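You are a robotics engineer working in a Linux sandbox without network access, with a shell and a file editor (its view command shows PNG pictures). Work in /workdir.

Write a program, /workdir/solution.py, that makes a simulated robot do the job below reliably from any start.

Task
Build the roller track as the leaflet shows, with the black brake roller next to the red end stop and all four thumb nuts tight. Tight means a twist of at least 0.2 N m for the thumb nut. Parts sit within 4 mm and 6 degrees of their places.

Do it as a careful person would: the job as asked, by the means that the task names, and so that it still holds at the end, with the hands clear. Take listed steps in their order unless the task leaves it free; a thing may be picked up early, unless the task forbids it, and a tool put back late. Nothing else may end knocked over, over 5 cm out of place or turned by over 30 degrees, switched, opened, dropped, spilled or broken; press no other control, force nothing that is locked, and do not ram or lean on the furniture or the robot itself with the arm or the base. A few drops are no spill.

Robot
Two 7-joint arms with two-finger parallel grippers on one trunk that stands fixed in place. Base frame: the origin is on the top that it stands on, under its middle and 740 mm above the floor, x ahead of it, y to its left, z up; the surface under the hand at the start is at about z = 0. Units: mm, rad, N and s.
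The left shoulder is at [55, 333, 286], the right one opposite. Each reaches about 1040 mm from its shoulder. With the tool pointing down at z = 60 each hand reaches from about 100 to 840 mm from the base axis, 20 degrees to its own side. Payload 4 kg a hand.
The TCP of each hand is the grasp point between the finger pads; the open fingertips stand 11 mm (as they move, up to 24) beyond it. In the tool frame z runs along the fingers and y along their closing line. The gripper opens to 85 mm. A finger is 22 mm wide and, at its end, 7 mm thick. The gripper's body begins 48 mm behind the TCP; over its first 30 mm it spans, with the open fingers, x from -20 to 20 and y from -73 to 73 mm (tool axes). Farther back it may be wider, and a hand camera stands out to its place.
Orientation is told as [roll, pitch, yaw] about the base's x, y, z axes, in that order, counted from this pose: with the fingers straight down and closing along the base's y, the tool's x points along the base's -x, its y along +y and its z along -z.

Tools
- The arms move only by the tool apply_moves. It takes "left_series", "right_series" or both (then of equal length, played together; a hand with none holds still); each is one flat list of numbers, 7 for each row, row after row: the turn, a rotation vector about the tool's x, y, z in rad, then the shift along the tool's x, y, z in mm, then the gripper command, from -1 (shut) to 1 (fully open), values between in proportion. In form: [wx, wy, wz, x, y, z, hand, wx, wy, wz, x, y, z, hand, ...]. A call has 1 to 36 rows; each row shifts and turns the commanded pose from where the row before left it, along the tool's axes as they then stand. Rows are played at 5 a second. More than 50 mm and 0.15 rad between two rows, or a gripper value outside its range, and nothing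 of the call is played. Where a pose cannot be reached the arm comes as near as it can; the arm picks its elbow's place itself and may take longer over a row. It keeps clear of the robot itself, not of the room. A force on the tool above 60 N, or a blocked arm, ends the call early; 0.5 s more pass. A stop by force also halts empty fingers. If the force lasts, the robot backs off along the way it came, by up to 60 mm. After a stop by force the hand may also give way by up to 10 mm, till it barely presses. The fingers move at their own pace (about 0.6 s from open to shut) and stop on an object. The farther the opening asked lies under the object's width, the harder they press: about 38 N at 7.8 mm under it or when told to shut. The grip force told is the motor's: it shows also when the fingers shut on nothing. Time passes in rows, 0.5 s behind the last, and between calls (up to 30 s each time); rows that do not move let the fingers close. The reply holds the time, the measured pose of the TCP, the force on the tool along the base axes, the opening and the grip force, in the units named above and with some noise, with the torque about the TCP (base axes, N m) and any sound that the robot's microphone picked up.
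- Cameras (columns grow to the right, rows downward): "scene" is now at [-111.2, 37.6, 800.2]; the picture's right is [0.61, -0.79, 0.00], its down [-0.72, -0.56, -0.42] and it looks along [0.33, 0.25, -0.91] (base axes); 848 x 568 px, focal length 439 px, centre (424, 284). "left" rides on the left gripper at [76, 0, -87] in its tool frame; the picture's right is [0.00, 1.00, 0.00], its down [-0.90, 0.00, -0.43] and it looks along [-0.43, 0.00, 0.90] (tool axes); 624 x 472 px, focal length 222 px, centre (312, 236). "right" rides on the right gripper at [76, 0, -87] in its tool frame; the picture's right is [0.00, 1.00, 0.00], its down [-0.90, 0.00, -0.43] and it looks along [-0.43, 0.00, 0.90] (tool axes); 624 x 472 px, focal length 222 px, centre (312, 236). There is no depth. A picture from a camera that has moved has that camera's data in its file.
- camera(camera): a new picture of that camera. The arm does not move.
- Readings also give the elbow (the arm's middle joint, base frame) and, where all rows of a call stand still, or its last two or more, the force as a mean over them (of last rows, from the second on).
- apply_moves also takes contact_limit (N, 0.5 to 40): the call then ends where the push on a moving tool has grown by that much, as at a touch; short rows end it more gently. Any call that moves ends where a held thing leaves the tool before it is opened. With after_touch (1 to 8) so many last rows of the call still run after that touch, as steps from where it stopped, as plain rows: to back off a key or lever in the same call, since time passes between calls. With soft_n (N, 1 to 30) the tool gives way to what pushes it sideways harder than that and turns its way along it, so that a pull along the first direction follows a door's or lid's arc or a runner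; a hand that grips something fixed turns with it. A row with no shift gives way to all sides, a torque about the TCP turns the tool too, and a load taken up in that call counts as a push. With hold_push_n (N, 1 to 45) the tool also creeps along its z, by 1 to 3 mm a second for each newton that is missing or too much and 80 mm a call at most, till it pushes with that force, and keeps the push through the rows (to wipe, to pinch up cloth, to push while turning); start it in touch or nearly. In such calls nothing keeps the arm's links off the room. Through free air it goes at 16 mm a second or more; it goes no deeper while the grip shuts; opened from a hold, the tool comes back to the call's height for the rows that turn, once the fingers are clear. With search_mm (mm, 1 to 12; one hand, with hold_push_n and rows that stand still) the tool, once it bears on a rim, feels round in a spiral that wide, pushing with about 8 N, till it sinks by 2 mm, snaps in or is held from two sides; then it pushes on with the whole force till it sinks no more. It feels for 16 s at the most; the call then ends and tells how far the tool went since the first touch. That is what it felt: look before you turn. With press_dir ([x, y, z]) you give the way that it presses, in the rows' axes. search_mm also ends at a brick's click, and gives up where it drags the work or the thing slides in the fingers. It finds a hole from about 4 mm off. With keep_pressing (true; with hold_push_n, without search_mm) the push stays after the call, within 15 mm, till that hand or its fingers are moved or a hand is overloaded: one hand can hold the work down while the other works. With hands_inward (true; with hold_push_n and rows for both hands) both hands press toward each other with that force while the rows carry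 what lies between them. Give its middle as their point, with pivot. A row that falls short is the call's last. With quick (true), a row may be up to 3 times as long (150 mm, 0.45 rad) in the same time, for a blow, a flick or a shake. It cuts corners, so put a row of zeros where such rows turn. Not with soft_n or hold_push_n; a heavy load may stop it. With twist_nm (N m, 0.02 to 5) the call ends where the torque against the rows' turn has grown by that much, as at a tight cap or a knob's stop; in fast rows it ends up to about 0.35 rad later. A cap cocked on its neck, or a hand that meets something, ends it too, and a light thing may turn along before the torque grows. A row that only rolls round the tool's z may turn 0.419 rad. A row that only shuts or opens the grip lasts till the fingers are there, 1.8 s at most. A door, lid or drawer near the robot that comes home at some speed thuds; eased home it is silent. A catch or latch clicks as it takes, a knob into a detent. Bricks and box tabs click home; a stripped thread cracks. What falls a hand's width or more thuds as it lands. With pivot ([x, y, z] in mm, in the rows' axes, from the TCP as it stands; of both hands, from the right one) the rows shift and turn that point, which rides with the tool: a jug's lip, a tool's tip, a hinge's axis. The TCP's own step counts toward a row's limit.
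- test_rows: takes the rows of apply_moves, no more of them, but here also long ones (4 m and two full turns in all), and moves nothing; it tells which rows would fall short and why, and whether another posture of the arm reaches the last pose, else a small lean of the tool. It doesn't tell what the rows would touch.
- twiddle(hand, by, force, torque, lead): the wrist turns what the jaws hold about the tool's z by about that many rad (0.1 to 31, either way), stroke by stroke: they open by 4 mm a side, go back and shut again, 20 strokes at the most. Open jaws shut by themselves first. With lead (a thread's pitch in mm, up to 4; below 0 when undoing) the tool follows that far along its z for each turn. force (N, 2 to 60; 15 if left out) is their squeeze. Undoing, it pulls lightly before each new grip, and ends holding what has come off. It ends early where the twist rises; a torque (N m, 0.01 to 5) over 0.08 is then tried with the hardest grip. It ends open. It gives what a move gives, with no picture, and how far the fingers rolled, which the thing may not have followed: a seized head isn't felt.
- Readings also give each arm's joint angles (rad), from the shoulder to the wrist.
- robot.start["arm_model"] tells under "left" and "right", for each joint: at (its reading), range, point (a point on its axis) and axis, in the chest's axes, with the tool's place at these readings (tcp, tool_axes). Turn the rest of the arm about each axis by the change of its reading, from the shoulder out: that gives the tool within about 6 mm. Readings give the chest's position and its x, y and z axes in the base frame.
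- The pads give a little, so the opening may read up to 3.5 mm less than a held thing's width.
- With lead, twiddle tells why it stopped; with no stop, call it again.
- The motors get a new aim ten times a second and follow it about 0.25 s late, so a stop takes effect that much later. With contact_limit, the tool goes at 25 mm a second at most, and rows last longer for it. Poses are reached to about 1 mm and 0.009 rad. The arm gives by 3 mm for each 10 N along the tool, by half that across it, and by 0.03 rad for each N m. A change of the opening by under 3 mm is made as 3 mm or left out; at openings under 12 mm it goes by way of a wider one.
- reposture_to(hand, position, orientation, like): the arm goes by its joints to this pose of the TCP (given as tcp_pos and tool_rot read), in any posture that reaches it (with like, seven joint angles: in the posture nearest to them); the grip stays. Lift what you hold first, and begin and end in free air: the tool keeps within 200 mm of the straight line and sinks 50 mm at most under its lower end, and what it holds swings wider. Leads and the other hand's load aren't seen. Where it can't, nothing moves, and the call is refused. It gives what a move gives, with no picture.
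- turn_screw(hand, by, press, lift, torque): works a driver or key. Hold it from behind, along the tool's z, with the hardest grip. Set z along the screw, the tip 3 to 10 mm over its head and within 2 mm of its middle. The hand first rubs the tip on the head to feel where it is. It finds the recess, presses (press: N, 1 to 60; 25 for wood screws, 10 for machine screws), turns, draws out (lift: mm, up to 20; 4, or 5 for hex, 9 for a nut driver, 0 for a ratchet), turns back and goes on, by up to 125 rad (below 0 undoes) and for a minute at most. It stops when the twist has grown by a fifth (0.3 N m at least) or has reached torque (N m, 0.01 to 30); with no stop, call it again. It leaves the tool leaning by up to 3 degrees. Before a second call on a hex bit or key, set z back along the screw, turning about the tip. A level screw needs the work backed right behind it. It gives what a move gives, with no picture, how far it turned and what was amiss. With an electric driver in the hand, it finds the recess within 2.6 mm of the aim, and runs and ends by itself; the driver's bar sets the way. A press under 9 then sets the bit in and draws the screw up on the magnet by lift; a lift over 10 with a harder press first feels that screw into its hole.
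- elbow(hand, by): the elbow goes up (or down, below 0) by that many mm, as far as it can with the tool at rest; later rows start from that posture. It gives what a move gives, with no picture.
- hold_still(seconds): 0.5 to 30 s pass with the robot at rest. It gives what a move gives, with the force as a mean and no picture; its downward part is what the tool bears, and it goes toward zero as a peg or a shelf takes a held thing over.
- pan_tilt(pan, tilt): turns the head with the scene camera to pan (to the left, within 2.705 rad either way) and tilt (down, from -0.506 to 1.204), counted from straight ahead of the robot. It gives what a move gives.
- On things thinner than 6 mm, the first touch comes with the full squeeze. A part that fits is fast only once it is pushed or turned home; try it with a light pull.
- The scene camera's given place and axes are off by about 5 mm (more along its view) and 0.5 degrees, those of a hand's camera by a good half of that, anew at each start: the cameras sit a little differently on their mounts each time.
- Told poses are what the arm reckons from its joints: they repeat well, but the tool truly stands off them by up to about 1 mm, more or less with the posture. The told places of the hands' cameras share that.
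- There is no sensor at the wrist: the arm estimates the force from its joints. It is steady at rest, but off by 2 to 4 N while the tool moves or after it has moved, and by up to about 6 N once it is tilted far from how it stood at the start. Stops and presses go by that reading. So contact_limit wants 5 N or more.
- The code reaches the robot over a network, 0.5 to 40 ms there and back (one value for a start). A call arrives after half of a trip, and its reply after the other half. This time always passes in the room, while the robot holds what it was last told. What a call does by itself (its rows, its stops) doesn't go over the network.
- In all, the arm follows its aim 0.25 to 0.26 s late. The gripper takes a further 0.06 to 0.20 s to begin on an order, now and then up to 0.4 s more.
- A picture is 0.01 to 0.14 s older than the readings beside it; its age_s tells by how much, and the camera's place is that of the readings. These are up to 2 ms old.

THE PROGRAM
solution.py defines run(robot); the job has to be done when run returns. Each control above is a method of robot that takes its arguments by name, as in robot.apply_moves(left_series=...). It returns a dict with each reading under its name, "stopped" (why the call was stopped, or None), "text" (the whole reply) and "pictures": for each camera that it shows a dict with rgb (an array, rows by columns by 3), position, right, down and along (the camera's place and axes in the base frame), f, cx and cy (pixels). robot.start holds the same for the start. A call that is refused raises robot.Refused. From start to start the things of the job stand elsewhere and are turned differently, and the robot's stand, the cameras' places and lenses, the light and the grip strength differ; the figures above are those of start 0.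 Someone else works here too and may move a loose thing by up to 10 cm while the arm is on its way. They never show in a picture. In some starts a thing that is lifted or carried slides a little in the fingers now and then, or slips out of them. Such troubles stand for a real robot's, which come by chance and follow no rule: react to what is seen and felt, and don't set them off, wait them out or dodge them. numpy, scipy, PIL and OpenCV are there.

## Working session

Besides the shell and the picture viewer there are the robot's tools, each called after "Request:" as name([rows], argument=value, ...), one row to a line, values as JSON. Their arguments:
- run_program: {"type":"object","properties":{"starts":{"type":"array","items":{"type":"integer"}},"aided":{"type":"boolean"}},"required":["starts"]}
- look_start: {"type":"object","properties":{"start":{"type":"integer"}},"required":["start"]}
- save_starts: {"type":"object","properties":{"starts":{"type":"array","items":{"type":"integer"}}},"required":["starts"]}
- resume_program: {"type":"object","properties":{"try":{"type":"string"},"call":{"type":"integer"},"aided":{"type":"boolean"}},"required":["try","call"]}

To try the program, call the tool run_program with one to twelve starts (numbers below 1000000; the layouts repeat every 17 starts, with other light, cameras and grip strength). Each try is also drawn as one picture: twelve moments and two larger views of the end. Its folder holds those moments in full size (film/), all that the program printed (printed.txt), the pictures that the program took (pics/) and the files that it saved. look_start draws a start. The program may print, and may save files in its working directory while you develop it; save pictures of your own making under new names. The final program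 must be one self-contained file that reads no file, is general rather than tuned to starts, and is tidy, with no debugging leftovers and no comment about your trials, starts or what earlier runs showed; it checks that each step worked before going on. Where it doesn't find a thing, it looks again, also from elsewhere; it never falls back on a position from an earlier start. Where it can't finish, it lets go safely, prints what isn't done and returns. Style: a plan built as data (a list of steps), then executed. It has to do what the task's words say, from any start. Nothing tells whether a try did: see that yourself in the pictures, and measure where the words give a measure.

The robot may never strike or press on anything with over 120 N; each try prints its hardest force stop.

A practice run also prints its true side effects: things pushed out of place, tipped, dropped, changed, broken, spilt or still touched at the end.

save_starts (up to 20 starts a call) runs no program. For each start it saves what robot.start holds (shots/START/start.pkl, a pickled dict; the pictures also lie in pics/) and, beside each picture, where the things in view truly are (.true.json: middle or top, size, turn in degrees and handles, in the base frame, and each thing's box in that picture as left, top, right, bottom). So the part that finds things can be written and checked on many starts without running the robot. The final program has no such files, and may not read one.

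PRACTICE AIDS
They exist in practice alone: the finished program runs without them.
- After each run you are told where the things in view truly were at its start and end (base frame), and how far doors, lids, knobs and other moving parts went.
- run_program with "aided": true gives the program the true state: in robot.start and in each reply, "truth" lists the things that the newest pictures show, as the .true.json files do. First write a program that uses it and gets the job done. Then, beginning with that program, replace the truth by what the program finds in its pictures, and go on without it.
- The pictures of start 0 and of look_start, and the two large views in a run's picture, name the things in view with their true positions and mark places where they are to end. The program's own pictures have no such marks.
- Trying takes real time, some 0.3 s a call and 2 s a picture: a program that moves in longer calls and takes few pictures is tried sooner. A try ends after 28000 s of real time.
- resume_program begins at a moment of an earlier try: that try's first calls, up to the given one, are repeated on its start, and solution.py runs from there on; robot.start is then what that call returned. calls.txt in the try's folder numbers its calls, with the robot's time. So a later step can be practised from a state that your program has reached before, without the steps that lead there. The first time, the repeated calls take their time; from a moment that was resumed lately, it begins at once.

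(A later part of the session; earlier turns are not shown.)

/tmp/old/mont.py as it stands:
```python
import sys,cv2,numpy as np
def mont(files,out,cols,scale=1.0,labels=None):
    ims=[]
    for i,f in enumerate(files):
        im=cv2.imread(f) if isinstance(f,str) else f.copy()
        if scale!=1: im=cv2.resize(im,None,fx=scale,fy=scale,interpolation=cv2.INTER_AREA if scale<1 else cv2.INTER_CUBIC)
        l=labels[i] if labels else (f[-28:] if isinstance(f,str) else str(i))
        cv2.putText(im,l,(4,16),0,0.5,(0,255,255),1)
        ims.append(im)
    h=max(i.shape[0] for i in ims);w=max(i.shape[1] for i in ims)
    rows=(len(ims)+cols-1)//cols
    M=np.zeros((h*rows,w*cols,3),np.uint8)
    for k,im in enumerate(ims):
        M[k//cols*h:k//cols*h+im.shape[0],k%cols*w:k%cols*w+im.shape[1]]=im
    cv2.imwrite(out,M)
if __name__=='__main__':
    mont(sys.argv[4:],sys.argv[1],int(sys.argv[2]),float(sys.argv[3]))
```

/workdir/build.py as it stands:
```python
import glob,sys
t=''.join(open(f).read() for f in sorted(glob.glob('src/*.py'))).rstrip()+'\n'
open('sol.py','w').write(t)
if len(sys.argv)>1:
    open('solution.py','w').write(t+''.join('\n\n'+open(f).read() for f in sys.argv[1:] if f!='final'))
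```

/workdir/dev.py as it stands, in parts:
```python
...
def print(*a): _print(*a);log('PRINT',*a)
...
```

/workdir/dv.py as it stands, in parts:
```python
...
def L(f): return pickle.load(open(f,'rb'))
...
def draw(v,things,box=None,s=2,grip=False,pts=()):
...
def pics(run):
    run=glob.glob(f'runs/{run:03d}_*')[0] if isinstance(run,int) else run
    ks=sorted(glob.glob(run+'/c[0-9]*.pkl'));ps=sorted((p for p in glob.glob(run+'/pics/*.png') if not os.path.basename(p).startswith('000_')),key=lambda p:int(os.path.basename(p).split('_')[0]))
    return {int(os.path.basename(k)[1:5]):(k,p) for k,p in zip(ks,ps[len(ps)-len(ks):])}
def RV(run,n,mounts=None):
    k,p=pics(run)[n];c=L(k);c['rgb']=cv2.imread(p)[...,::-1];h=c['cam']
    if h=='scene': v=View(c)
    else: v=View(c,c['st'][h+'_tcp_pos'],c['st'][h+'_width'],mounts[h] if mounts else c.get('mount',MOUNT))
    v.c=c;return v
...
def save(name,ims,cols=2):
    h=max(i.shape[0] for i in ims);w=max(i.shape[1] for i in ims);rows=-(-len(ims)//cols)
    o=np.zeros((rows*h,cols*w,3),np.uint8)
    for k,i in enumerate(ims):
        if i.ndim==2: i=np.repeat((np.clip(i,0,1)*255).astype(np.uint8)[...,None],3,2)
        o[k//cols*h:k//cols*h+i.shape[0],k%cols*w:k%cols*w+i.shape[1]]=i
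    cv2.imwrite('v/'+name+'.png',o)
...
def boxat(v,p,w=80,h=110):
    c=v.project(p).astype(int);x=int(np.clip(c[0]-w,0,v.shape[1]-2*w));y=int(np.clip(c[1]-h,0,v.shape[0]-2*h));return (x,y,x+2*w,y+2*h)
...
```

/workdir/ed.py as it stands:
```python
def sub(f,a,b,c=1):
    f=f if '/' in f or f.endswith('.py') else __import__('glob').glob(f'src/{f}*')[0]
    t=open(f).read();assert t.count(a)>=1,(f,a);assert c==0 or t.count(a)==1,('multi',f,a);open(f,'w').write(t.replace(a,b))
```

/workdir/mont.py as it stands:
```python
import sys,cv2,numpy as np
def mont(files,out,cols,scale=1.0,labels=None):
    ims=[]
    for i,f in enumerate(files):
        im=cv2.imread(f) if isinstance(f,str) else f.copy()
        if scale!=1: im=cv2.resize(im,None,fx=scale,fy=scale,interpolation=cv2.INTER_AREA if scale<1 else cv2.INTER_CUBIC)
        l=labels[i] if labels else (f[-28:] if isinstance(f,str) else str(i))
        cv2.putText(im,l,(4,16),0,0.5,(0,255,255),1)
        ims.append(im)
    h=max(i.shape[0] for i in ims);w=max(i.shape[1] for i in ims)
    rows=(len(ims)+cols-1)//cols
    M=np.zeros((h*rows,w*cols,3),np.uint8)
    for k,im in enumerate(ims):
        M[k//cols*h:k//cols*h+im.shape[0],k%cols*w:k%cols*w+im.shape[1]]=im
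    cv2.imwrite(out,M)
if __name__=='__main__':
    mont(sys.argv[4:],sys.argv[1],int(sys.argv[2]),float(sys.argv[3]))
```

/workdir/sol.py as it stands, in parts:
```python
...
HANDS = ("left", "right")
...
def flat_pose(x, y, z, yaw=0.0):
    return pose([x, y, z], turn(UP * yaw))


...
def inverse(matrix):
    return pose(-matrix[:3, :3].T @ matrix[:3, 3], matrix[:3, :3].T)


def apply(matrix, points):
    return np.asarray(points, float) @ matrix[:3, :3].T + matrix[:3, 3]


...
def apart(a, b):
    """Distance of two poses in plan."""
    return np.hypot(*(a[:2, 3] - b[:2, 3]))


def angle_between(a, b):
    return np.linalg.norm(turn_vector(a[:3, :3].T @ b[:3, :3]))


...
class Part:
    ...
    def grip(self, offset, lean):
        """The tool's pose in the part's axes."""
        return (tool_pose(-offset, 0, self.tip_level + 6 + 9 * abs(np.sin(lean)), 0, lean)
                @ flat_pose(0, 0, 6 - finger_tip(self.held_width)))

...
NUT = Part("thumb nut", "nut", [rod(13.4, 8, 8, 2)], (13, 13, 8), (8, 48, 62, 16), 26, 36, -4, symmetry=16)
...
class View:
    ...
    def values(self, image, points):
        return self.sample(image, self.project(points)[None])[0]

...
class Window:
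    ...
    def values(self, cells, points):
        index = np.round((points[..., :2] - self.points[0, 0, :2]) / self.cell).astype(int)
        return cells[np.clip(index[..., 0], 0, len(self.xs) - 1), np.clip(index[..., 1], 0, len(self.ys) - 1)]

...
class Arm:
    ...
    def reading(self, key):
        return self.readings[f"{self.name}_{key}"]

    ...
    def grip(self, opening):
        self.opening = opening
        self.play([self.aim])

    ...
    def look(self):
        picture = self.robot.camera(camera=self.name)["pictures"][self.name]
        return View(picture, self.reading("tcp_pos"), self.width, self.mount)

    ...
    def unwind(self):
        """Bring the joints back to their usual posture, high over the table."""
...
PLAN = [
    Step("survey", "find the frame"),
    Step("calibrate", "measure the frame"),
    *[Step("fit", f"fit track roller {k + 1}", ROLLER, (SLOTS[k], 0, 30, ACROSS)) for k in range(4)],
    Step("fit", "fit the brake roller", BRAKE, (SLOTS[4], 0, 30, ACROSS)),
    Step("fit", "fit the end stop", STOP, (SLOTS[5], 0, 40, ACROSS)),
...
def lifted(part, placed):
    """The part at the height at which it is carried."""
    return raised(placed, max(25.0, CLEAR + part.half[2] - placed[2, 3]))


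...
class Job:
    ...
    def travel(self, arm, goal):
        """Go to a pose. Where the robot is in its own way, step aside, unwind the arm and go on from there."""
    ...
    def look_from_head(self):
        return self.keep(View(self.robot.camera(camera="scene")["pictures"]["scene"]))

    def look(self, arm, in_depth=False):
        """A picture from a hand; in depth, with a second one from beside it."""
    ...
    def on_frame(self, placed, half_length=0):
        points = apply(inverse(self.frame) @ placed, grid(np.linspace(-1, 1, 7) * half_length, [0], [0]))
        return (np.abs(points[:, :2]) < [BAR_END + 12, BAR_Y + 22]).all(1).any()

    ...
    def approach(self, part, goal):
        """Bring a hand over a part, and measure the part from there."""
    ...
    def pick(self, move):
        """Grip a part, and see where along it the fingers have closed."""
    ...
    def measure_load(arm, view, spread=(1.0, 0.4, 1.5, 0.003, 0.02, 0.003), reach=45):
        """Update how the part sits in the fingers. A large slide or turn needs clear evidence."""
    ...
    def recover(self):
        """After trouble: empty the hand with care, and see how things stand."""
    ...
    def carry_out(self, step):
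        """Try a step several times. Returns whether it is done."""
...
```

View /workdir/v/a.png

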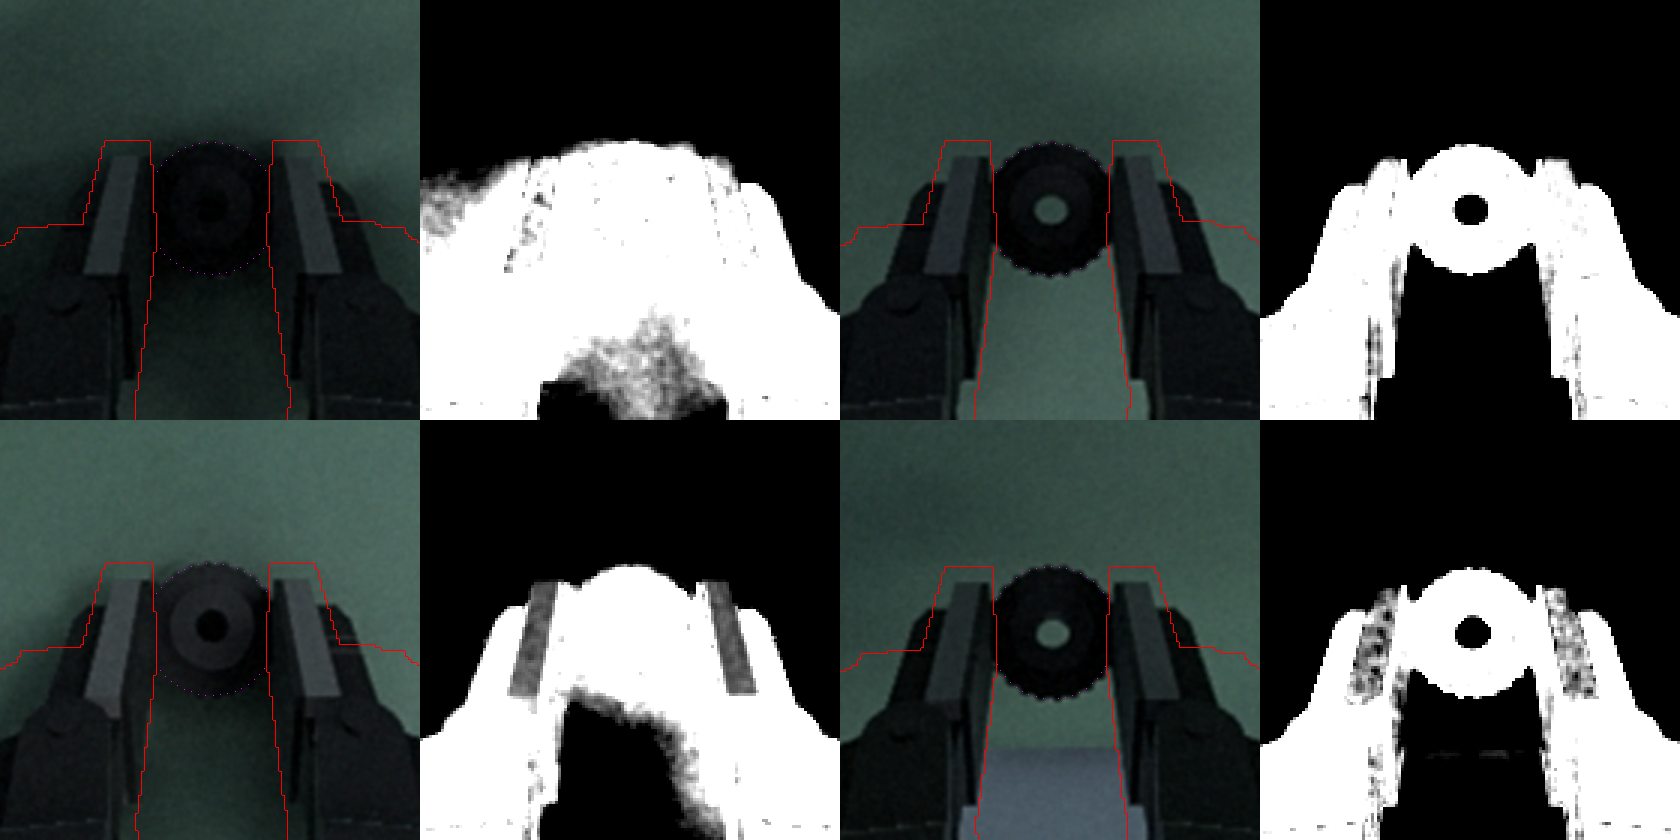

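```bash
cd /workdir && python3 - <<'E'
from ed import sub
sub('60','''        self.measure_load(arm, arm.look(), [1.5''','''        if part.tipped:    # down here its outline is lost in the hand's shadow
            return
        self.measure_load(arm, arm.look(), [1.5''')
E
cat > x10.py <<'E'
def experiment(job):
    job.upset=set();F=job.frame
    for step,spot in zip(PLAN[10:18:2],SPOTS):
        goal=F@flat_pose(*spot,62)
        move=job.approach(NUT,goal);job.pick(move);arm=move.arm
        job.travel(arm,lifted(NUT,move.goal)@move.grip);arm.grip(45);arm.load=None
        job.upset.add(NUT);job.recover();n0=job.robot.n
        def tr(): return [(apply(inverse(F),x['centre']).round(),x.get('tilt')) for x in job.robot.truth if x['name']=='thumb nut' and job.on_frame(flat_pose(*x['centre'])) and not any(apart(flat_pose(*x['centre']),p)<5 for p in job.fitted.values())]
        print('DROP',spot,tr())
        try: ok=job.carry_out(step)
        except Exception as e: print(_tb.format_exc()[-400:]);return
        job.look_from_head();print('  ->',ok,job.robot.n-n0,'calls; left on frame',tr())
        if not ok: break
E
echo "SPOTS=[(-160,40),(160,-40),(150,0),(-172,-45)]" > _spots.py; python3 res.py 41 45 10 x10.py _spots.py
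```

```text
resume at call 171
```

Request:
resume_program(try="041_start45", call=171, aided=true)

```text
start 45: the program ran to its end; ended at 2848 s after 1867 calls; force stops 0; side effects: none; picture: runs/044_start45/film.png
truly, at the start (base frame, mm): track roller middle [382.0, 505.0, 22.0], turned 80.0 degrees; track roller middle [375.0, 463.0, 22.0], turned 80.0 degrees; track roller middle [360.0, 378.0, 22.0], turned 80.0 degrees; track roller middle [353.0, 336.0, 22.0], turned 80.0 degrees; brake roller middle [368.0, 426.0, 22.0], turned 80.0 degrees; end stop middle [393.0, -277.0, 26.0], turned -87.0 degrees; guide rail middle [345.0, -145.0, 16.0], turned -5.0 degrees; guide rail middle [379.0, -211.0, 16.0], turned 2.0 degrees; thumb nut middle [63.0, -101.0, 8.0], turned -158.0 degrees; thumb nut middle [71.0, -208.0, 8.0], turned -167.0 degrees; thumb nut middle [157.0, -234.0, 8.0], turned 103.0 degrees; thumb nut middle [185.0, -290.0, 8.0], turned -103.0 degrees; roller rest middle [368.0, 423.0, 6.0], turned -100.0 degrees; leaflet middle [592.0, 201.0, 133.0], turned -88.0 degrees; yellow route label middle [266.0, 756.0, 75.0], turned -90.0 degrees
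truly, at the end (base frame, mm): track roller middle [306.0, 45.0, 30.0], turned 90.0 degrees; track roller middle [306.0, 195.0, 30.0], turned 90.0 degrees; brake roller middle [305.0, -5.0, 30.0], turned 90.0 degrees; end stop middle [305.0, -45.0, 40.0], turned -90.0 degrees; guide rail middle [237.0, 70.0, 56.0], turned -90.0 degrees; guide rail middle [373.0, 70.0, 56.0], turned 90.0 degrees; thumb nut middle [57.0, 184.0, 8.0], turned 142.0 degrees; thumb nut middle [71.0, -208.0, 8.0], turned -167.0 degrees; thumb nut middle [157.0, -234.0, 8.0], turned 103.0 degrees; thumb nut middle [185.0, -290.0, 8.0], turned -103.0 degrees; narrow label roll middle [405.0, -605.0, 37.0], turned 0.0 degrees; print head middle [305.0, -605.0, 19.0], turned -90.0 degrees; platen roller middle [229.0, -603.0, 17.0], turned 0.0 degrees; spare printer base middle [301.0, -820.0, 28.0], turned -90.0 degrees; parts board middle [330.0, -605.0, 6.0], turned -90.0 degrees; roll guide middle [285.0, -475.0, 27.0], turned -90.0 degrees
DROP (-160, 40) [(array([-159.,   41.,   16.]), 0)]
fit thumb nut 1: no thumb nut found within reach
fit thumb nut 1: no thumb nut found within reach
fit thumb nut 1: no thumb nut found within reach
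fit thumb nut 1: no thumb nut found within reach
fit thumb nut 1: no thumb nut found within reach
fit thumb nut 1: no thumb nut found within reach
  -> False 1853 calls; left on frame []
```

```bash
cd /workdir && grep -v "pic \|^   find.*  \.$" runs/044_start45/log.txt | sed 's/  */ /g' | cut -c1-210 | sed -n 14,100p | grep -v "^ \[.*apply . [345] t" | head -60; du -sh runs/044_start45
```

```text
PRINT DROP (-160, 40) [(array([-159., 41., 16.]), 0)]
== 10 fit thumb nut 1 call 14 t=224.2 cpu=1
 find thumb nut 0.71 [346.4 234.2 8. -0. -0. ] err [ 0.4 4.2 -8. ] .
 [15 apply l 15 t=228.9] [297.5 689.8 330.6] w 51.5 0.0 F [-0.7 -0.4 -0.5] Tz -0.14 q [-1.2 0.3 -0.3 1.9] 
 choose right -3.19 [346.4 234.2 8. -0. -0. ] lean -0.3 off -16 relay False sweep True
 [17 apply r 26 t=236.1] [330.5 224. 107.8] w 36.3 0.1 F [-1. -3. 0.6] Tz 0.21 q [ 1.8 1.1 1.1 -2.3] 
 find thumb nut 0.82 [346.3 229.8 15.8 0.3 0.3] err [ 0.3 -0.2 -0.2] .
 choose right -4.57 [346.3 229.8 15.8 0.3 0.3] lean -0.3 off -16 relay False sweep True
 [23 apply r 1 t=240.6] [330.6 223.7 108.5] w 0.0 17.3 F [-0.7 -3.7 0.3] Tz 0.16 q [ 1.8 1.1 1.1 -2.3] 
 [24 apply r 1 t=241.3] [331.1 223.4 94.3] w 0.0 17.5 F [-1.8 -4. 0.8] Tz 0.33 q [ 1.8 1.1 1.1 -2.3] 
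 [25 apply r 13 t=244.4] {'contact_limit': 12} [329.9 224.7 47.6] w 0.0 17.6 F [-1.6 -4.2 3.2] Tz 0.31 q [ 1.8 1.2 1.1 -2.3] stopped in row 13 (right hand): the force on the tool changed by as much as was asked
 [26 apply r 13 t=247.6] {'hold_push_n': 8, 'press_dir': [-0.001999998666666919, 0.3069620782711878, 0.951719644910604]} [330.7 283.8 34.3] w 0.0 17.1 F [-0.8 -3.7 0.4] Tz 0.24 q [ 1.7 1.3 1.1 -2.4] 
 [28 apply r 1 t=249.8] [330.8 284.4 100.4] w 36.0 0.1 F [-0.5 -3.9 0.5] Tz 0.34 q [ 1.7 1.2 1.1 -2.4] 
 [29 apply r 2 t=250.7] [330.2 284.4 135. ] w 36.0 0.0 F [-0.3 -3.3 -1.1] Tz 0.18 q [ 1.7 1.1 1.1 -2.5] 
 find thumb nut 0.69 FALLEN90 [350.8 256.4 13.3 84. -0. ] err [0.8 2.4 0.3] .
 [31 apply r 30 t=258.2] [ 294.7 -691.9 326.5] w 36.0 0.1 F [-1. -2.9 -0.1] Tz -0.01 q [ 1.7 -0.3 2.6 -2. ] 
 choose FALLEN90 left -0.36 [350.8 256.4 13.3 84. -0. ] lean 0.7 off 12 relay True sweep False
 [33 apply l 14 t=262.2] [351.8 266.2 109.9] w 39.7 0.0 F [ 1.5 -0.6 2.4] Tz 0.05 q [-0.9 0.7 -0.7 2.2] 
 find thumb nut 0.72 FALLEN90 [350.8 257.4 13.2 84.9 -0. ] err [0.8 3.4 0.2] .
 choose FALLEN90 left -1.86 [350.8 257.4 13.2 84.9 -0. ] lean 0.7 off 12 relay True sweep False
 [39 apply l 2 t=267.6] [351.3 266.8 64.8] w 39.7 0.0 F [ 1.2 -0.2 3. ] Tz 0.3 q [-0.9 0.8 -0.7 2.2] 
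 [41 apply l 7 t=270.7] {'contact_limit': 12} [351.9 268.7 29.4] w 39.7 0.1 F [0.6 0.1 4.7] Tz 0.38 q [-0.9 0.9 -0.7 2.3] 
 [42 apply l 1 t=271.6] [351.9 268.7 29.3] w 24.8 23.2 F [0.3 0.1 4.5] Tz 0.41 q [-0.9 0.9 -0.7 2.3] 
 [43 apply l 19 t=276.4] [ 61. 178. 117.5] w 24.8 23.8 F [-0.9 -1.8 0.5] Tz -0.34 q [ 1.2 0.4 -0.2 -0.2] 
 measure_load [ -2. 0. 19.8 -0. -688.7 0. ] change [ 0.1 -0.4 11.3] err [-0.1 0.5 3.7] -24.1
 [45 apply l 18 t=280.6] {'contact_limit': 12} [ 60.7 177.8 28.7] w 24.8 23.8 F [-1.7 -0.4 2.6] Tz -0.09 q [ 1.2 0.7 -0.1 -0.2] 
 [46 apply l 1 t=281.7] [ 60.7 177.9 27.9] w 40.3 0.1 F [-0.3 -0.8 1.8] Tz -0.03 q [ 1.2 0.7 -0.1 -0.2] 
 find thumb nut 0.78 [ 57.1 184. 8. -0.4 0. ] err [ 0.1 0. -0. ] .
 [49 apply l 27 t=289.5] [296.8 689.9 330.8] w 40.3 0.1 F [ 0.1 -0.8 -1. ] Tz -0.03 q [-0.5 0.3 0.7 0.7] 
 test right hand would fall short: row 7, 8, 9, 10, 11, 12, 13, 14 (row 7: joint 1 at its end (1 is at the shoulder); short by 107.0 mm and 0.175 rad; another posture of the arm reaches the last pose)
 test right hand would fall short: row 7, 8, 9, 10, 11, 12, 13, 14 (row 7: joint 1 at its end (1 is at the shoulder); short by 46.0 mm and 0.087 rad; another posture of the arm reaches the last pose)
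 test right hand would fall short: row 6, 7, 8, 9, 10, 11, 12, 13, 14 (row 6: joint 1 at its end (1 is at the shoulder); short by 51.0 mm and 0.157 rad; another posture of the arm reaches the last pose)
 test right hand would fall short: row 6, 7, 8, 9, 10, 11, 12, 13, 14 (row 6: joint 1 at its end (1 is at the shoulder); short by 97.0 mm and 0.262 rad; another posture of the arm reaches the last pose)
 choose left 0.25 [ 57.1 184. 8. 112.1 -0. ] lean -0.4 off -7 relay False sweep False
 [55 apply l 27 t=296.3] [ 59.7 176.4 110.8] w 36.0 0.1 F [-0.4 -0.7 0.7] Tz -0.22 q [ 1.2 0.4 -0.3 -0.2] 
 find thumb nut 0.88 [ 57.3 184. 7.9 0.1 0. ] err [ 0.3 -0. -0.1] .
 [60 apply l 27 t=305.5] [297. 689.3 330.6] w 36.3 0.2 F [-0.2 -2.8 1.6] Tz -0.05 q [-0.5 0.3 0.7 0.8] 
 test right hand would fall short: row 7, 8, 9, 10, 11, 12, 13, 14 (row 7: joint 1, 7 at its end (1 is at the shoulder); short by 132.0 mm and 0.192 rad; another posture of the arm reaches the last pose)
 test right hand would fall short: row 7, 8, 9, 10, 11, 12, 13, 14 (row 7: joint 1 at its end (1 is at the shoulder); short by 46.0 mm and 0.087 rad; another posture of the arm reaches the last pose)
 test right hand would fall short: row 6, 7, 8, 9, 10, 11, 12, 13, 14 (row 6: joint 1 at its end (1 is at the shoulder); short by 50.0 mm and 0.157 rad; another posture of the arm reaches the last pose)
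 test right hand would fall short: row 6, 7, 8, 9, 10, 11, 12, 13, 14 (row 6: joint 1 at its end (1 is at the shoulder); short by 97.0 mm and 0.262 rad; another posture of the arm reaches the last pose)
 choose left -0.09 [ 57.3 184. 7.9 112.6 -0. ] lean -0.4 off -7 relay False sweep False
 [66 apply l 27 t=311.5] [ 58.9 176.5 111.2] w 36.0 0.0 F [ 0.2 -2.7 -0.5] Tz -0.05 q [ 1.2 0.4 -0.2 -0.2] 
 find thumb nut 0.88 [ 57. 184. 7.7 0.2 0. ] err [-0. 0. -0.3] .
 [71 apply l 27 t=320.6] [295.5 689.4 330.9] w 36.3 0.0 F [-0.4 -2.7 0.1] Tz -0.04 q [-0.5 0.3 0.7 0.8] 
 test right hand would fall short: row 7, 8, 9, 10, 11, 12, 13, 14 (row 7: joint 1, 7 at its end (1 is at the shoulder); short by 132.0 mm and 0.192 rad; another posture of the arm reaches the last pose)
 test right hand would fall short: row 7, 8, 9, 10, 11, 12, 13, 14 (row 7: joint 1 at its end (1 is at the shoulder); short by 46.0 mm and 0.087 rad; another posture of the arm reaches the last pose)
 test right hand would fall short: row 6, 7, 8, 9, 10, 11, 12, 13, 14 (row 6: joint 1 at its end (1 is at the shoulder); short by 50.0 mm and 0.157 rad; another posture of the arm reaches the last pose)
 test right hand would fall short: row 6, 7, 8, 9, 10, 11, 12, 13, 14 (row 6: joint 1 at its end (1 is at the shoulder); short by 94.0 mm and 0.244 rad; another posture of the arm reaches the last pose)
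 choose left -0.09 [ 57. 184. 7.7 112.7 -0. ] lean -0.4 off -7 relay False sweep False
 [77 apply l 27 t=326.6] [ 59.3 176.9 110.8] w 36.3 0.0 F [ 0.5 -2.7 0.7] Tz -0.24 q [ 1.2 0.4 -0.2 -0.2] 
 find thumb nut 0.88 [ 57.1 184. 7.8 0.1 0. ] err [ 0.1 0. -0.2] .
 [82 apply l 27 t=335.5] [296.7 689.6 330.5] w 36.0 0.2 F [ 0.9 -2.6 -0.5] Tz -0.05 q [-0.5 0.3 0.7 0.8] 
 test right hand would fall short: row 7, 8, 9, 10, 11, 12, 13, 14 (row 7: joint 1, 7 at its end (1 is at the shoulder); short by 132.0 mm and 0.192 rad; another posture of the arm reaches the last pose)
 test right hand would fall short: row 7, 8, 9, 10, 11, 12, 13, 14 (row 7: joint 1 at its end (1 is at the shoulder); short by 46.0 mm and 0.087 rad; another posture of the arm reaches the last pose)
 test right hand would fall short: row 6, 7, 8, 9, 10, 11, 12, 13, 14 (row 6: joint 1 at its end (1 is at the shoulder); short by 50.0 mm and 0.157 rad; another posture of the arm reaches the last pose)
 test right hand would fall short: row 6, 7, 8, 9, 10, 11, 12, 13, 14 (row 6: joint 1 at its end (1 is at the shoulder); short by 95.0 mm and 0.244 rad; another posture of the arm reaches the last pose)
 choose left -0.07 [ 57.1 184. 7.8 112.6 -0. ] lean -0.4 off -7 relay False sweep False
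 [88 apply l 27 t=341.5] [ 59.4 176.7 110.5] w 36.3 0.0 F [-0.8 -0.7 0.9] Tz -0.13 q [ 1.2 0.4 -0.2 -0.2] 
 find thumb nut 0.88 [ 57.2 183.6 7.9 0.3 0. ] err [ 0.2 -0.4 -0.1] .
134M	runs/044_start45
```

```bash
cd /workdir && python3 - <<'E'
from ed import sub
sub('60','''            if view is fresh and apart(arm.aim, over) < 25 and angle_between(arm.aim, over) < 0.3:
                return move
            arm.opening = kind.opening
            self.travel(arm, over)
''','''            measured = view is fresh and apart(view.tool, over) < 25 and angle_between(view.tool, over) < 0.3
            arm.opening = kind.opening
            if arm.parked or not measured:
                self.travel(arm, over)
            if measured:
                return move
''')
sub('60','''            if np.abs(arm.reading("joint angles"))[[0, 2, 4]].max() > 2.3:
''','''            if arm.is_wound_up:
''')
sub('50','''    def holds(self, part):''','''    @property
    def is_wound_up(self):
        return np.abs(self.reading("joint angles"))[[0, 2, 4]].max() > 2.3

    def holds(self, part):''')
sub('60','''        self.travel(arm, tools[cost.argmin()])
        arm.parked = True
''','''        self.travel(arm, tools[cost.argmin()])
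        if arm.is_wound_up:
            with suppress(self.robot.Refused):
                arm.unwind()
            self.travel(arm, tools[cost.argmin()])
        arm.parked = True
''')
E
python3 - <<'E'
from dv import *
for run in sorted(glob.glob('runs/03[257]_*')+glob.glob('runs/041_*')):
    Q=np.array([[L(f)['st'][h+'_joint angles'] for h in HANDS] for f in sorted(glob.glob(run+'/c[0-9]*.pkl'))])
    m=np.abs(Q)[:,:,[0,2,4]].max(0)
    if m.max()>2.0: print(run,m.ravel(),(np.abs(Q)[:,:,[0,2,4]].max(2)>2.3).sum(0))
E
python3 res.py 41 45 10 x10.py _spots.py; rm -rf runs/044_start45/pics
```

```text
runs/035_start23 [2.47 1.07 0.76 1.75 1.28 0.79] [10  0]
runs/035_start36 [2.11 1.54 1.51 1.86 1.43 0.69] [0 0]
runs/035_start52 [1.62 1.12 1.   3.06 1.64 1.16] [0 1]
runs/037_start40 [2.42 1.35 0.97 1.68 1.21 0.79] [14  0]
runs/037_start49 [2.21 1.45 1.13 1.95 1.31 1.49] [0 0]
runs/037_start53 [2.4  1.28 1.11 1.9  1.44 0.73] [7 0]
runs/041_start40 [2.59 1.35 0.93 2.03 1.41 1.06] [10  0]
runs/041_start57 [2.55 1.44 0.95 2.03 1.41 1.03] [10  0]
runs/041_start74 [2.33 1.04 0.93 2.01 1.45 1.03] [10  0]
resume at call 171
```

Request:
resume_program(try="041_start45", call=171, aided=true)

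```text
start 45: the program ran to its end; ended at 445 s after 203 calls; force stops 0; side effects: none; picture: runs/045_start45/film.png
truly, at the start (base frame, mm): track roller middle [382.0, 505.0, 22.0], turned 80.0 degrees; track roller middle [375.0, 463.0, 22.0], turned 80.0 degrees; track roller middle [360.0, 378.0, 22.0], turned 80.0 degrees; track roller middle [353.0, 336.0, 22.0], turned 80.0 degrees; brake roller middle [368.0, 426.0, 22.0], turned 80.0 degrees; end stop middle [393.0, -277.0, 26.0], turned -87.0 degrees; guide rail middle [345.0, -145.0, 16.0], turned -5.0 degrees; guide rail middle [379.0, -211.0, 16.0], turned 2.0 degrees; thumb nut middle [63.0, -101.0, 8.0], turned -158.0 degrees; thumb nut middle [71.0, -208.0, 8.0], turned -167.0 degrees; thumb nut middle [157.0, -234.0, 8.0], turned 103.0 degrees; thumb nut middle [185.0, -290.0, 8.0], turned -103.0 degrees; roller rest middle [368.0, 423.0, 6.0], turned -100.0 degrees; leaflet middle [592.0, 201.0, 133.0], turned -88.0 degrees; yellow route label middle [266.0, 756.0, 75.0], turned -90.0 degrees
truly, at the end (base frame, mm): track roller middle [304.0, 95.0, 30.0], turned 90.0 degrees; track roller middle [306.0, 45.0, 30.0], turned 90.0 degrees; track roller middle [306.0, 145.0, 30.0], turned 90.0 degrees; track roller middle [306.0, 195.0, 30.0], turned 90.0 degrees; brake roller middle [305.0, -5.0, 30.0], turned 90.0 degrees; end stop middle [305.0, -45.0, 40.0], turned -90.0 degrees; guide rail middle [237.0, 70.0, 56.0], turned -90.0 degrees; guide rail middle [373.0, 70.0, 56.0], turned 90.0 degrees; thumb nut middle [360.0, 298.0, 8.0], turned -128.0 degrees; thumb nut middle [237.0, 222.0, 62.0], turned 105.0 degrees; thumb nut middle [263.0, -116.0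, 13.0], turned -24.0 degrees; thumb nut middle [185.0, -290.0, 8.0], turned -103.0 degrees; roll guide middle [285.0, -425.0, 27.0], turned -90.0 degrees; narrow label roll middle [405.0, -605.0, 37.0], turned 0.0 degrees; print head middle [305.0, -605.0, 19.0], turned -90.0 degrees; platen roller middle [229.0, -603.0, 17.0], turned 0.0 degrees
DROP (-160, 40) [(array([-159.,   42.,   16.]), 0)]
  -> True 55 calls; left on frame []
DROP (160, -40) [(array([160., -40.,  16.]), 0)]
fit thumb nut 2: the fingers came down on something
fit thumb nut 2: the fingers came down on something
fit thumb nut 2: the fingers came down on something
fit thumb nut 2: the fingers came down on something
fit thumb nut 2: the fingers came down on something
fit thumb nut 2: the fingers came down on something
  -> False 118 calls; left on frame []
```

```bash
cd /workdir && grep -v "pic \|^   find.*  \.$" runs/045_start45/log.txt | sed "s/  */ /g; s/'press_dir': \[[^]]*\]//; s/the force on the tool changed by as much as was asked/TOUCH/; s/{'contact_limit': 12}/CL/" | cut -c1-190 | sed -n '/DROP (160/,$p' | grep -v "^ \[.*apply . [1345] t=[0-9.]*\] \[" | head -50; python3 - <<'E'
from dv import *
run='runs/045_start45';F=L(run+'/s10.pkl')['frame'];last=None;ims=[]
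P=pics(run)
for n,(k,_) in P.items():
    t=[(tuple(apply(inverse(F),x['centre']).round()),x.get('tilt')) for x in L(k)['truth'] if x['name']=='thumb nut' and np.hypot(x['centre'][0]-263,x['centre'][1]+110)<40 and x['centre'][2]<40]
    if t and t!=last: print(n,np.array(t[0][0]),t[0][1]);last=t
for n in list(P)[-9::2]:
    v=RV(run,n);ims.append(draw(v,[],boxat(v,np.array([263,-116,13.]),70,70),3))
save('a',ims,5)
E
```

```text
PRINT DROP (160, -40) [(array([160., -40., 16.]), 0)]
== 12 fit thumb nut 2 call 85 t=326.2 cpu=7
 find thumb nut 0.54 [265.5 -88.4 16.2 0.1 -0. ] err [0.5 0.6 0.2]; 0.53 FALLEN90 [ 187.1 -285.9 13.3 -95. 0. ] err [2.1 4.1 5.3] .
 choose left -4.31 [265.5 -88.4 16.2 0.1 -0. ] lean 0.3 off 15 relay False sweep True
 [87 apply l 16 t=331.2] [281.1 -70.4 107.3] w 36.3 0.0 F [-0.5 -1.7 1.4] Tz 0.06 q [ 0.4 1. -1. 0.1] 
 find thumb nut 0.65 [265.7 -89.2 18.2 -0.1 0.1] err [ 0.7 -0.2 2.2] .
 choose left -4.90 [265.7 -89.2 18.2 -0.1 0.1] lean 0.3 off 15 relay False sweep True
 [95 apply l 12 t=340.2] CL [283.2 -69.1 46.1] w 0.0 17.4 F [0.2 0. 2.9] Tz -0.04 q [ 0.4 1. -0.9 0.1] stopped in row 12 (left hand): TOUCH; the commanded pose now lies on the row's line, as
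 [96 apply l 15 t=343.7] {'hold_push_n': 8, } [ 280.7 -144.2 38.6] w 0.0 18.2 F [-0.4 -0.4 0.4] Tz 0.02 q [ 0.6 1.1 -0.9 0.1] 
 [99 apply l 2 t=346.8] [ 280.3 -144. 139.8] w 36.0 0.0 F [ 0.3 -1.8 0. ] Tz -0.29 q [ 0.5 1. -1. 0.1] 
 find thumb nut 0.81 [ 185.2 -289.7 8. 0. 0. ] err [ 0.2 0.3 -0. ]; 0.52 FALLEN90 [ 263.1 -119.1 13.3 -111.6 0. ] err [ 0.1 -3.1 0.3] .
 choose FALLEN90 left -2.87 [ 263.1 -119.1 13.3 -111.6 0. ] lean 0.3 off 5 relay True sweep False
 [102 apply l 6 t=349.3] [ 261. -124.7 109.4] w 40.0 0.0 F [-0.9 -2.4 -1.2] Tz -0.13 q [ 0.9 1. -0.8 0.2] 
 find thumb nut 0.64 FALLEN90 [ 262.7 -118.8 13. -113.8 0. ] err [-0.3 -2.8 0. ] .
 choose FALLEN90 left -2.71 [ 262.7 -118.8 13. -113.8 0. ] lean 0.3 off 5 relay True sweep False
 [108 apply l 2 t=353.7] [ 260.4 -123.8 64.6] w 40.0 0.1 F [-0.5 -1.8 1.3] Tz 0.07 q [ 0.9 1. -0.8 0.2] 
 [109 apply l 7 t=355.0] CL [ 260.6 -124.3 58.7] w 40.0 0.9 F [-1. -1.3 2.6] Tz 0.03 q [ 0.9 1. -0.8 0.2] stopped in row 4 (left hand): TOUCH; the commanded pose now lies on the row's line, 
 [110 apply l 2 t=356.3] [ 260.7 -124.3 58.7] w 40.3 0.0 F [ 0.2 -2.3 0.3] Tz 0.11 q [ 0.9 1. -0.8 0.2] 
 [111 apply l 6 t=357.4] CL [ 260.9 -124.4 58.6] w 40.3 0.3 F [ 0.1 -1.8 1.1] Tz -0.09 q [ 0.9 1. -0.8 0.2] stopped in row 3 (left hand): TOUCH; the commanded pose now lies on the row's line
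 [112 apply l 2 t=358.7] [ 261. -124.5 58.8] w 40.3 0.1 F [-0.5 -3. 1.4] Tz -0.09 q [ 0.9 1. -0.8 0.2] 
 [113 apply l 6 t=359.8] CL [ 260.9 -124.2 58.8] w 40.3 0.5 F [ 0.3 -0.2 1. ] Tz -0.21 q [ 0.9 1. -0.8 0.2] stopped in row 3 (left hand): TOUCH; the commanded pose now lies on the row's line
 [114 apply l 2 t=361.1] [ 260.9 -124.3 58.8] w 40.3 0.2 F [-0.7 -1.1 0.2] Tz -0.26 q [ 0.9 1. -0.8 0.2] 
PRINT fit thumb nut 2: the fingers came down on something
 find thumb nut 0.63 FALLEN90 [ 262.4 -119. 13.3 -114.9 -0. ] err [-0.6 -3. 0.3] .
 choose FALLEN90 left -1.93 [ 262.4 -119. 13.3 -114.9 -0. ] lean 0.3 off 5 relay True sweep False
 [119 apply l 2 t=365.1] [ 260.2 -124. 108.4] w 40.3 0.0 F [-0.5 -2. -0.8] Tz -0.21 q [ 0.9 1. -0.8 0.2] 
 find thumb nut 0.61 FALLEN90 [ 262.6 -119.1 13.1 -114. -0. ] err [-0.4 -3.1 0.1] .
 choose FALLEN90 left -2.41 [ 262.6 -119.1 13.1 -114. -0. ] lean 0.3 off 5 relay True sweep False
 [125 apply l 2 t=369.4] [ 260.1 -124.4 64.4] w 40.3 0.1 F [-1.4 -0.9 0.6] Tz -0.08 q [ 0.9 1. -0.8 0.2] 
 [126 apply l 7 t=370.8] CL [ 260.3 -124.5 58.8] w 40.3 0.4 F [ 0. -2.4 2.5] Tz -0.11 q [ 0.9 1. -0.8 0.2] stopped in row 4 (left hand): TOUCH; the commanded pose now lies on the row's line,
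 [127 apply l 2 t=372.1] [ 260. -123.8 59.2] w 40.9 0.2 F [-1.4 -2. 1. ] Tz -0.24 q [ 0.9 1. -0.8 0.2] 
 [128 apply l 6 t=373.2] CL [ 260.3 -123.8 59. ] w 40.9 0.4 F [-1.7 -1.4 1.5] Tz -0.2 q [ 0.9 1. -0.8 0.2] stopped in row 3 (left hand): TOUCH; the commanded pose now lies on the row's line,
 [129 apply l 2 t=374.5] [ 260.4 -124. 59. ] w 40.0 0.1 F [-1.7 -1.7 0.1] Tz -0.26 q [ 0.9 1. -0.8 0.2] 
 [130 apply l 6 t=375.7] CL [ 260.7 -124.1 58.8] w 40.0 0.9 F [-0.3 -0.8 1.8] Tz -0.16 q [ 0.9 1. -0.8 0.2] stopped in row 3 (left hand): TOUCH; the commanded pose now lies on the row's line
 [131 apply l 2 t=377.0] [ 259.9 -124.1 58.7] w 40.0 0.3 F [-1.5 -2.9 0.1] Tz -0.2 q [ 0.9 1. -0.8 0.2] 
PRINT fit thumb nut 2: the fingers came down on something
 find thumb nut 0.61 FALLEN90 [ 262.5 -119. 13.4 -115.9 -0. ] err [-0.5 -3. 0.4] .
 choose FALLEN90 left -0.99 [ 262.5 -119. 13.4 -115.9 -0. ] lean 0.3 off 5 relay True sweep False
 [136 apply l 2 t=381.2] [ 259.5 -123.5 107.8] w 40.0 0.0 F [-0.8 -2. -0.6] Tz -0.19 q [ 0.9 0.9 -0.8 0.2] 
 find thumb nut 0.64 FALLEN90 [ 262.6 -118.9 13.2 -114.3 0. ] err [-0.4 -2.9 0.2] .
 choose FALLEN90 left -1.32 [ 262.6 -118.9 13.2 -114.3 0. ] lean 0.3 off 5 relay True sweep False
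 [142 apply l 2 t=385.6] [ 259.7 -123.8 63.6] w 40.0 0.1 F [-0.8 -1.3 2. ] Tz -0.1 q [ 0.9 1. -0.8 0.2] 
 [143 apply l 7 t=386.9] CL [ 260.3 -123.7 58.8] w 40.3 0.0 F [-0.9 -2.5 2.3] Tz 0.03 q [ 0.9 1. -0.8 0.2] stopped in row 4 (left hand): TOUCH; the commanded pose now lies on the row's line,
 [144 apply l 2 t=388.3] [ 260.4 -123.7 59. ] w 40.3 0.1 F [-0.7 -2.7 0.9] Tz 0.04 q [ 0.9 1. -0.8 0.2] 
 [145 apply l 6 t=389.4] CL [ 260.7 -123.6 59. ] w 40.3 0.2 F [ 0.2 -1.5 1.3] Tz -0.02 q [ 0.9 1. -0.8 0.2] stopped in row 3 (left hand): TOUCH; the commanded pose now lies on the row's line
 [146 apply l 2 t=390.7] [ 260.3 -123.8 58.9] w 40.3 0.1 F [ 0.5 -1.3 0.8] Tz -0.01 q [ 0.9 1. -0.8 0.2] 
 [147 apply l 6 t=391.8] CL [ 260.5 -123.7 58.9] w 40.3 0.2 F [-0.3 -1.6 1.8] Tz -0.1 q [ 0.9 1. -0.8 0.2] stopped in row 3 (left hand): TOUCH; the commanded pose now lies on the row's line,
 [148 apply l 2 t=393.1] [ 260.6 -123.8 58.9] w 40.3 0.1 F [ 0. -2.3 0.2] Tz -0.07 q [ 0.9 1. -0.8 0.2] 
PRINT fit thumb nut 2: the fingers came down on something
 find thumb nut 0.66 FALLEN90 [ 262.2 -119.2 13.4 -113.6 -0. ] err [-0.8 -3.2 0.4] .
85 [160. -40.  16.] 0
100 [187. -42.  13.] 90
```

View /workdir/v/a.png

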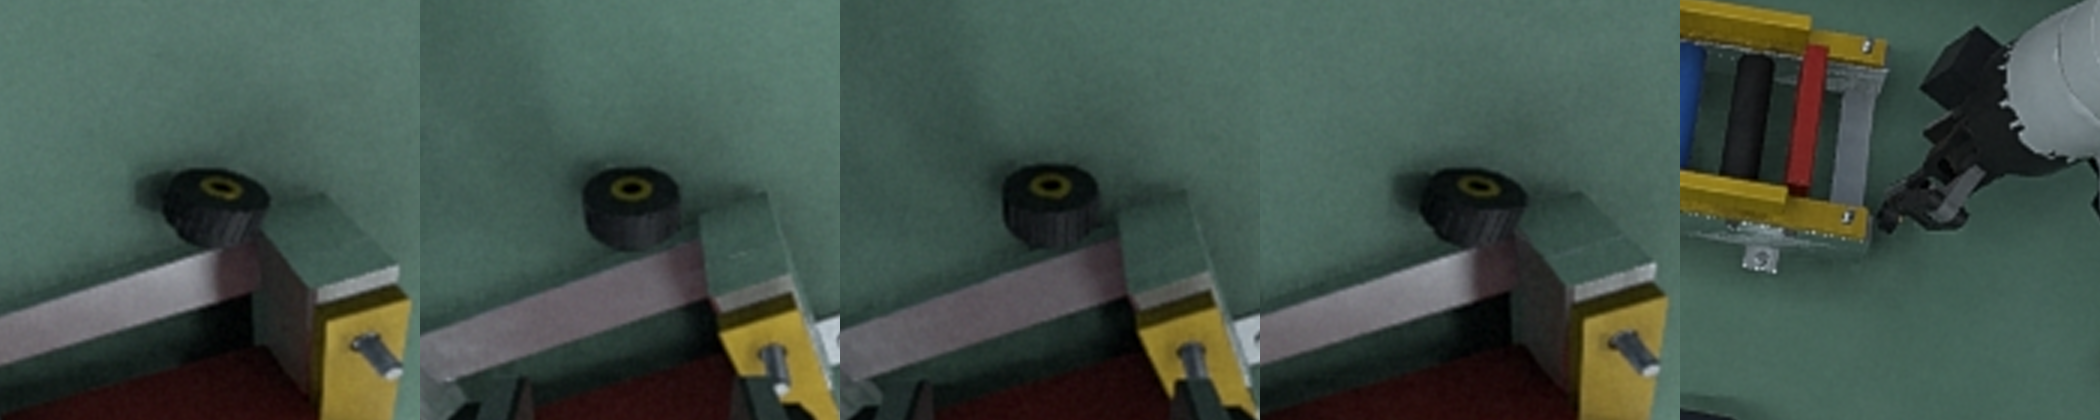

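```bash
cd /workdir; ls; wc -l src/*.py; df -h . | tail -1
```

```text
_e.py
_res.py
_spots.py
_t.py
a1.py
a2.py
a3.py
a4.py
a5.py
a6.py
a7.py
a8.py
build.py
c13.pkl
c13b.pkl
cs.py
dev.py
dv.py
e1.py
ed.py
ev.py
frames.pkl
geo.py
lay.pkl
lay.py
lg.sh
m1.py
m7.pkl
mock.py
mont.py
pics
res.py
runs
shots
sol.py
solution.py
src
src_013
src_016
src_028
src_032
src_037
src_041
start0
state007.pkl
t1.py
t10.py
t11.py
t12.py
t13.py
t14.py
t15.py
t16.py
t2.py
t3.py
t4.py
t5.py
t6.py
t7.py
t8.py
t9.py
v
x1.py
x10.py
x2.py
x3.py
x4.py
x5.py
x6.py
x7.py
x8.py
x9.py
xlib.py
   98 src/10_base.py
  165 src/15_shapes.py
  128 src/20_view.py
  111 src/30_search.py
  184 src/40_fit.py
   63 src/45_room.py
  336 src/50_arm.py
  789 src/60_job.py
 1874 total
/dev/vda        252G  5.1G   77G   7% /
```

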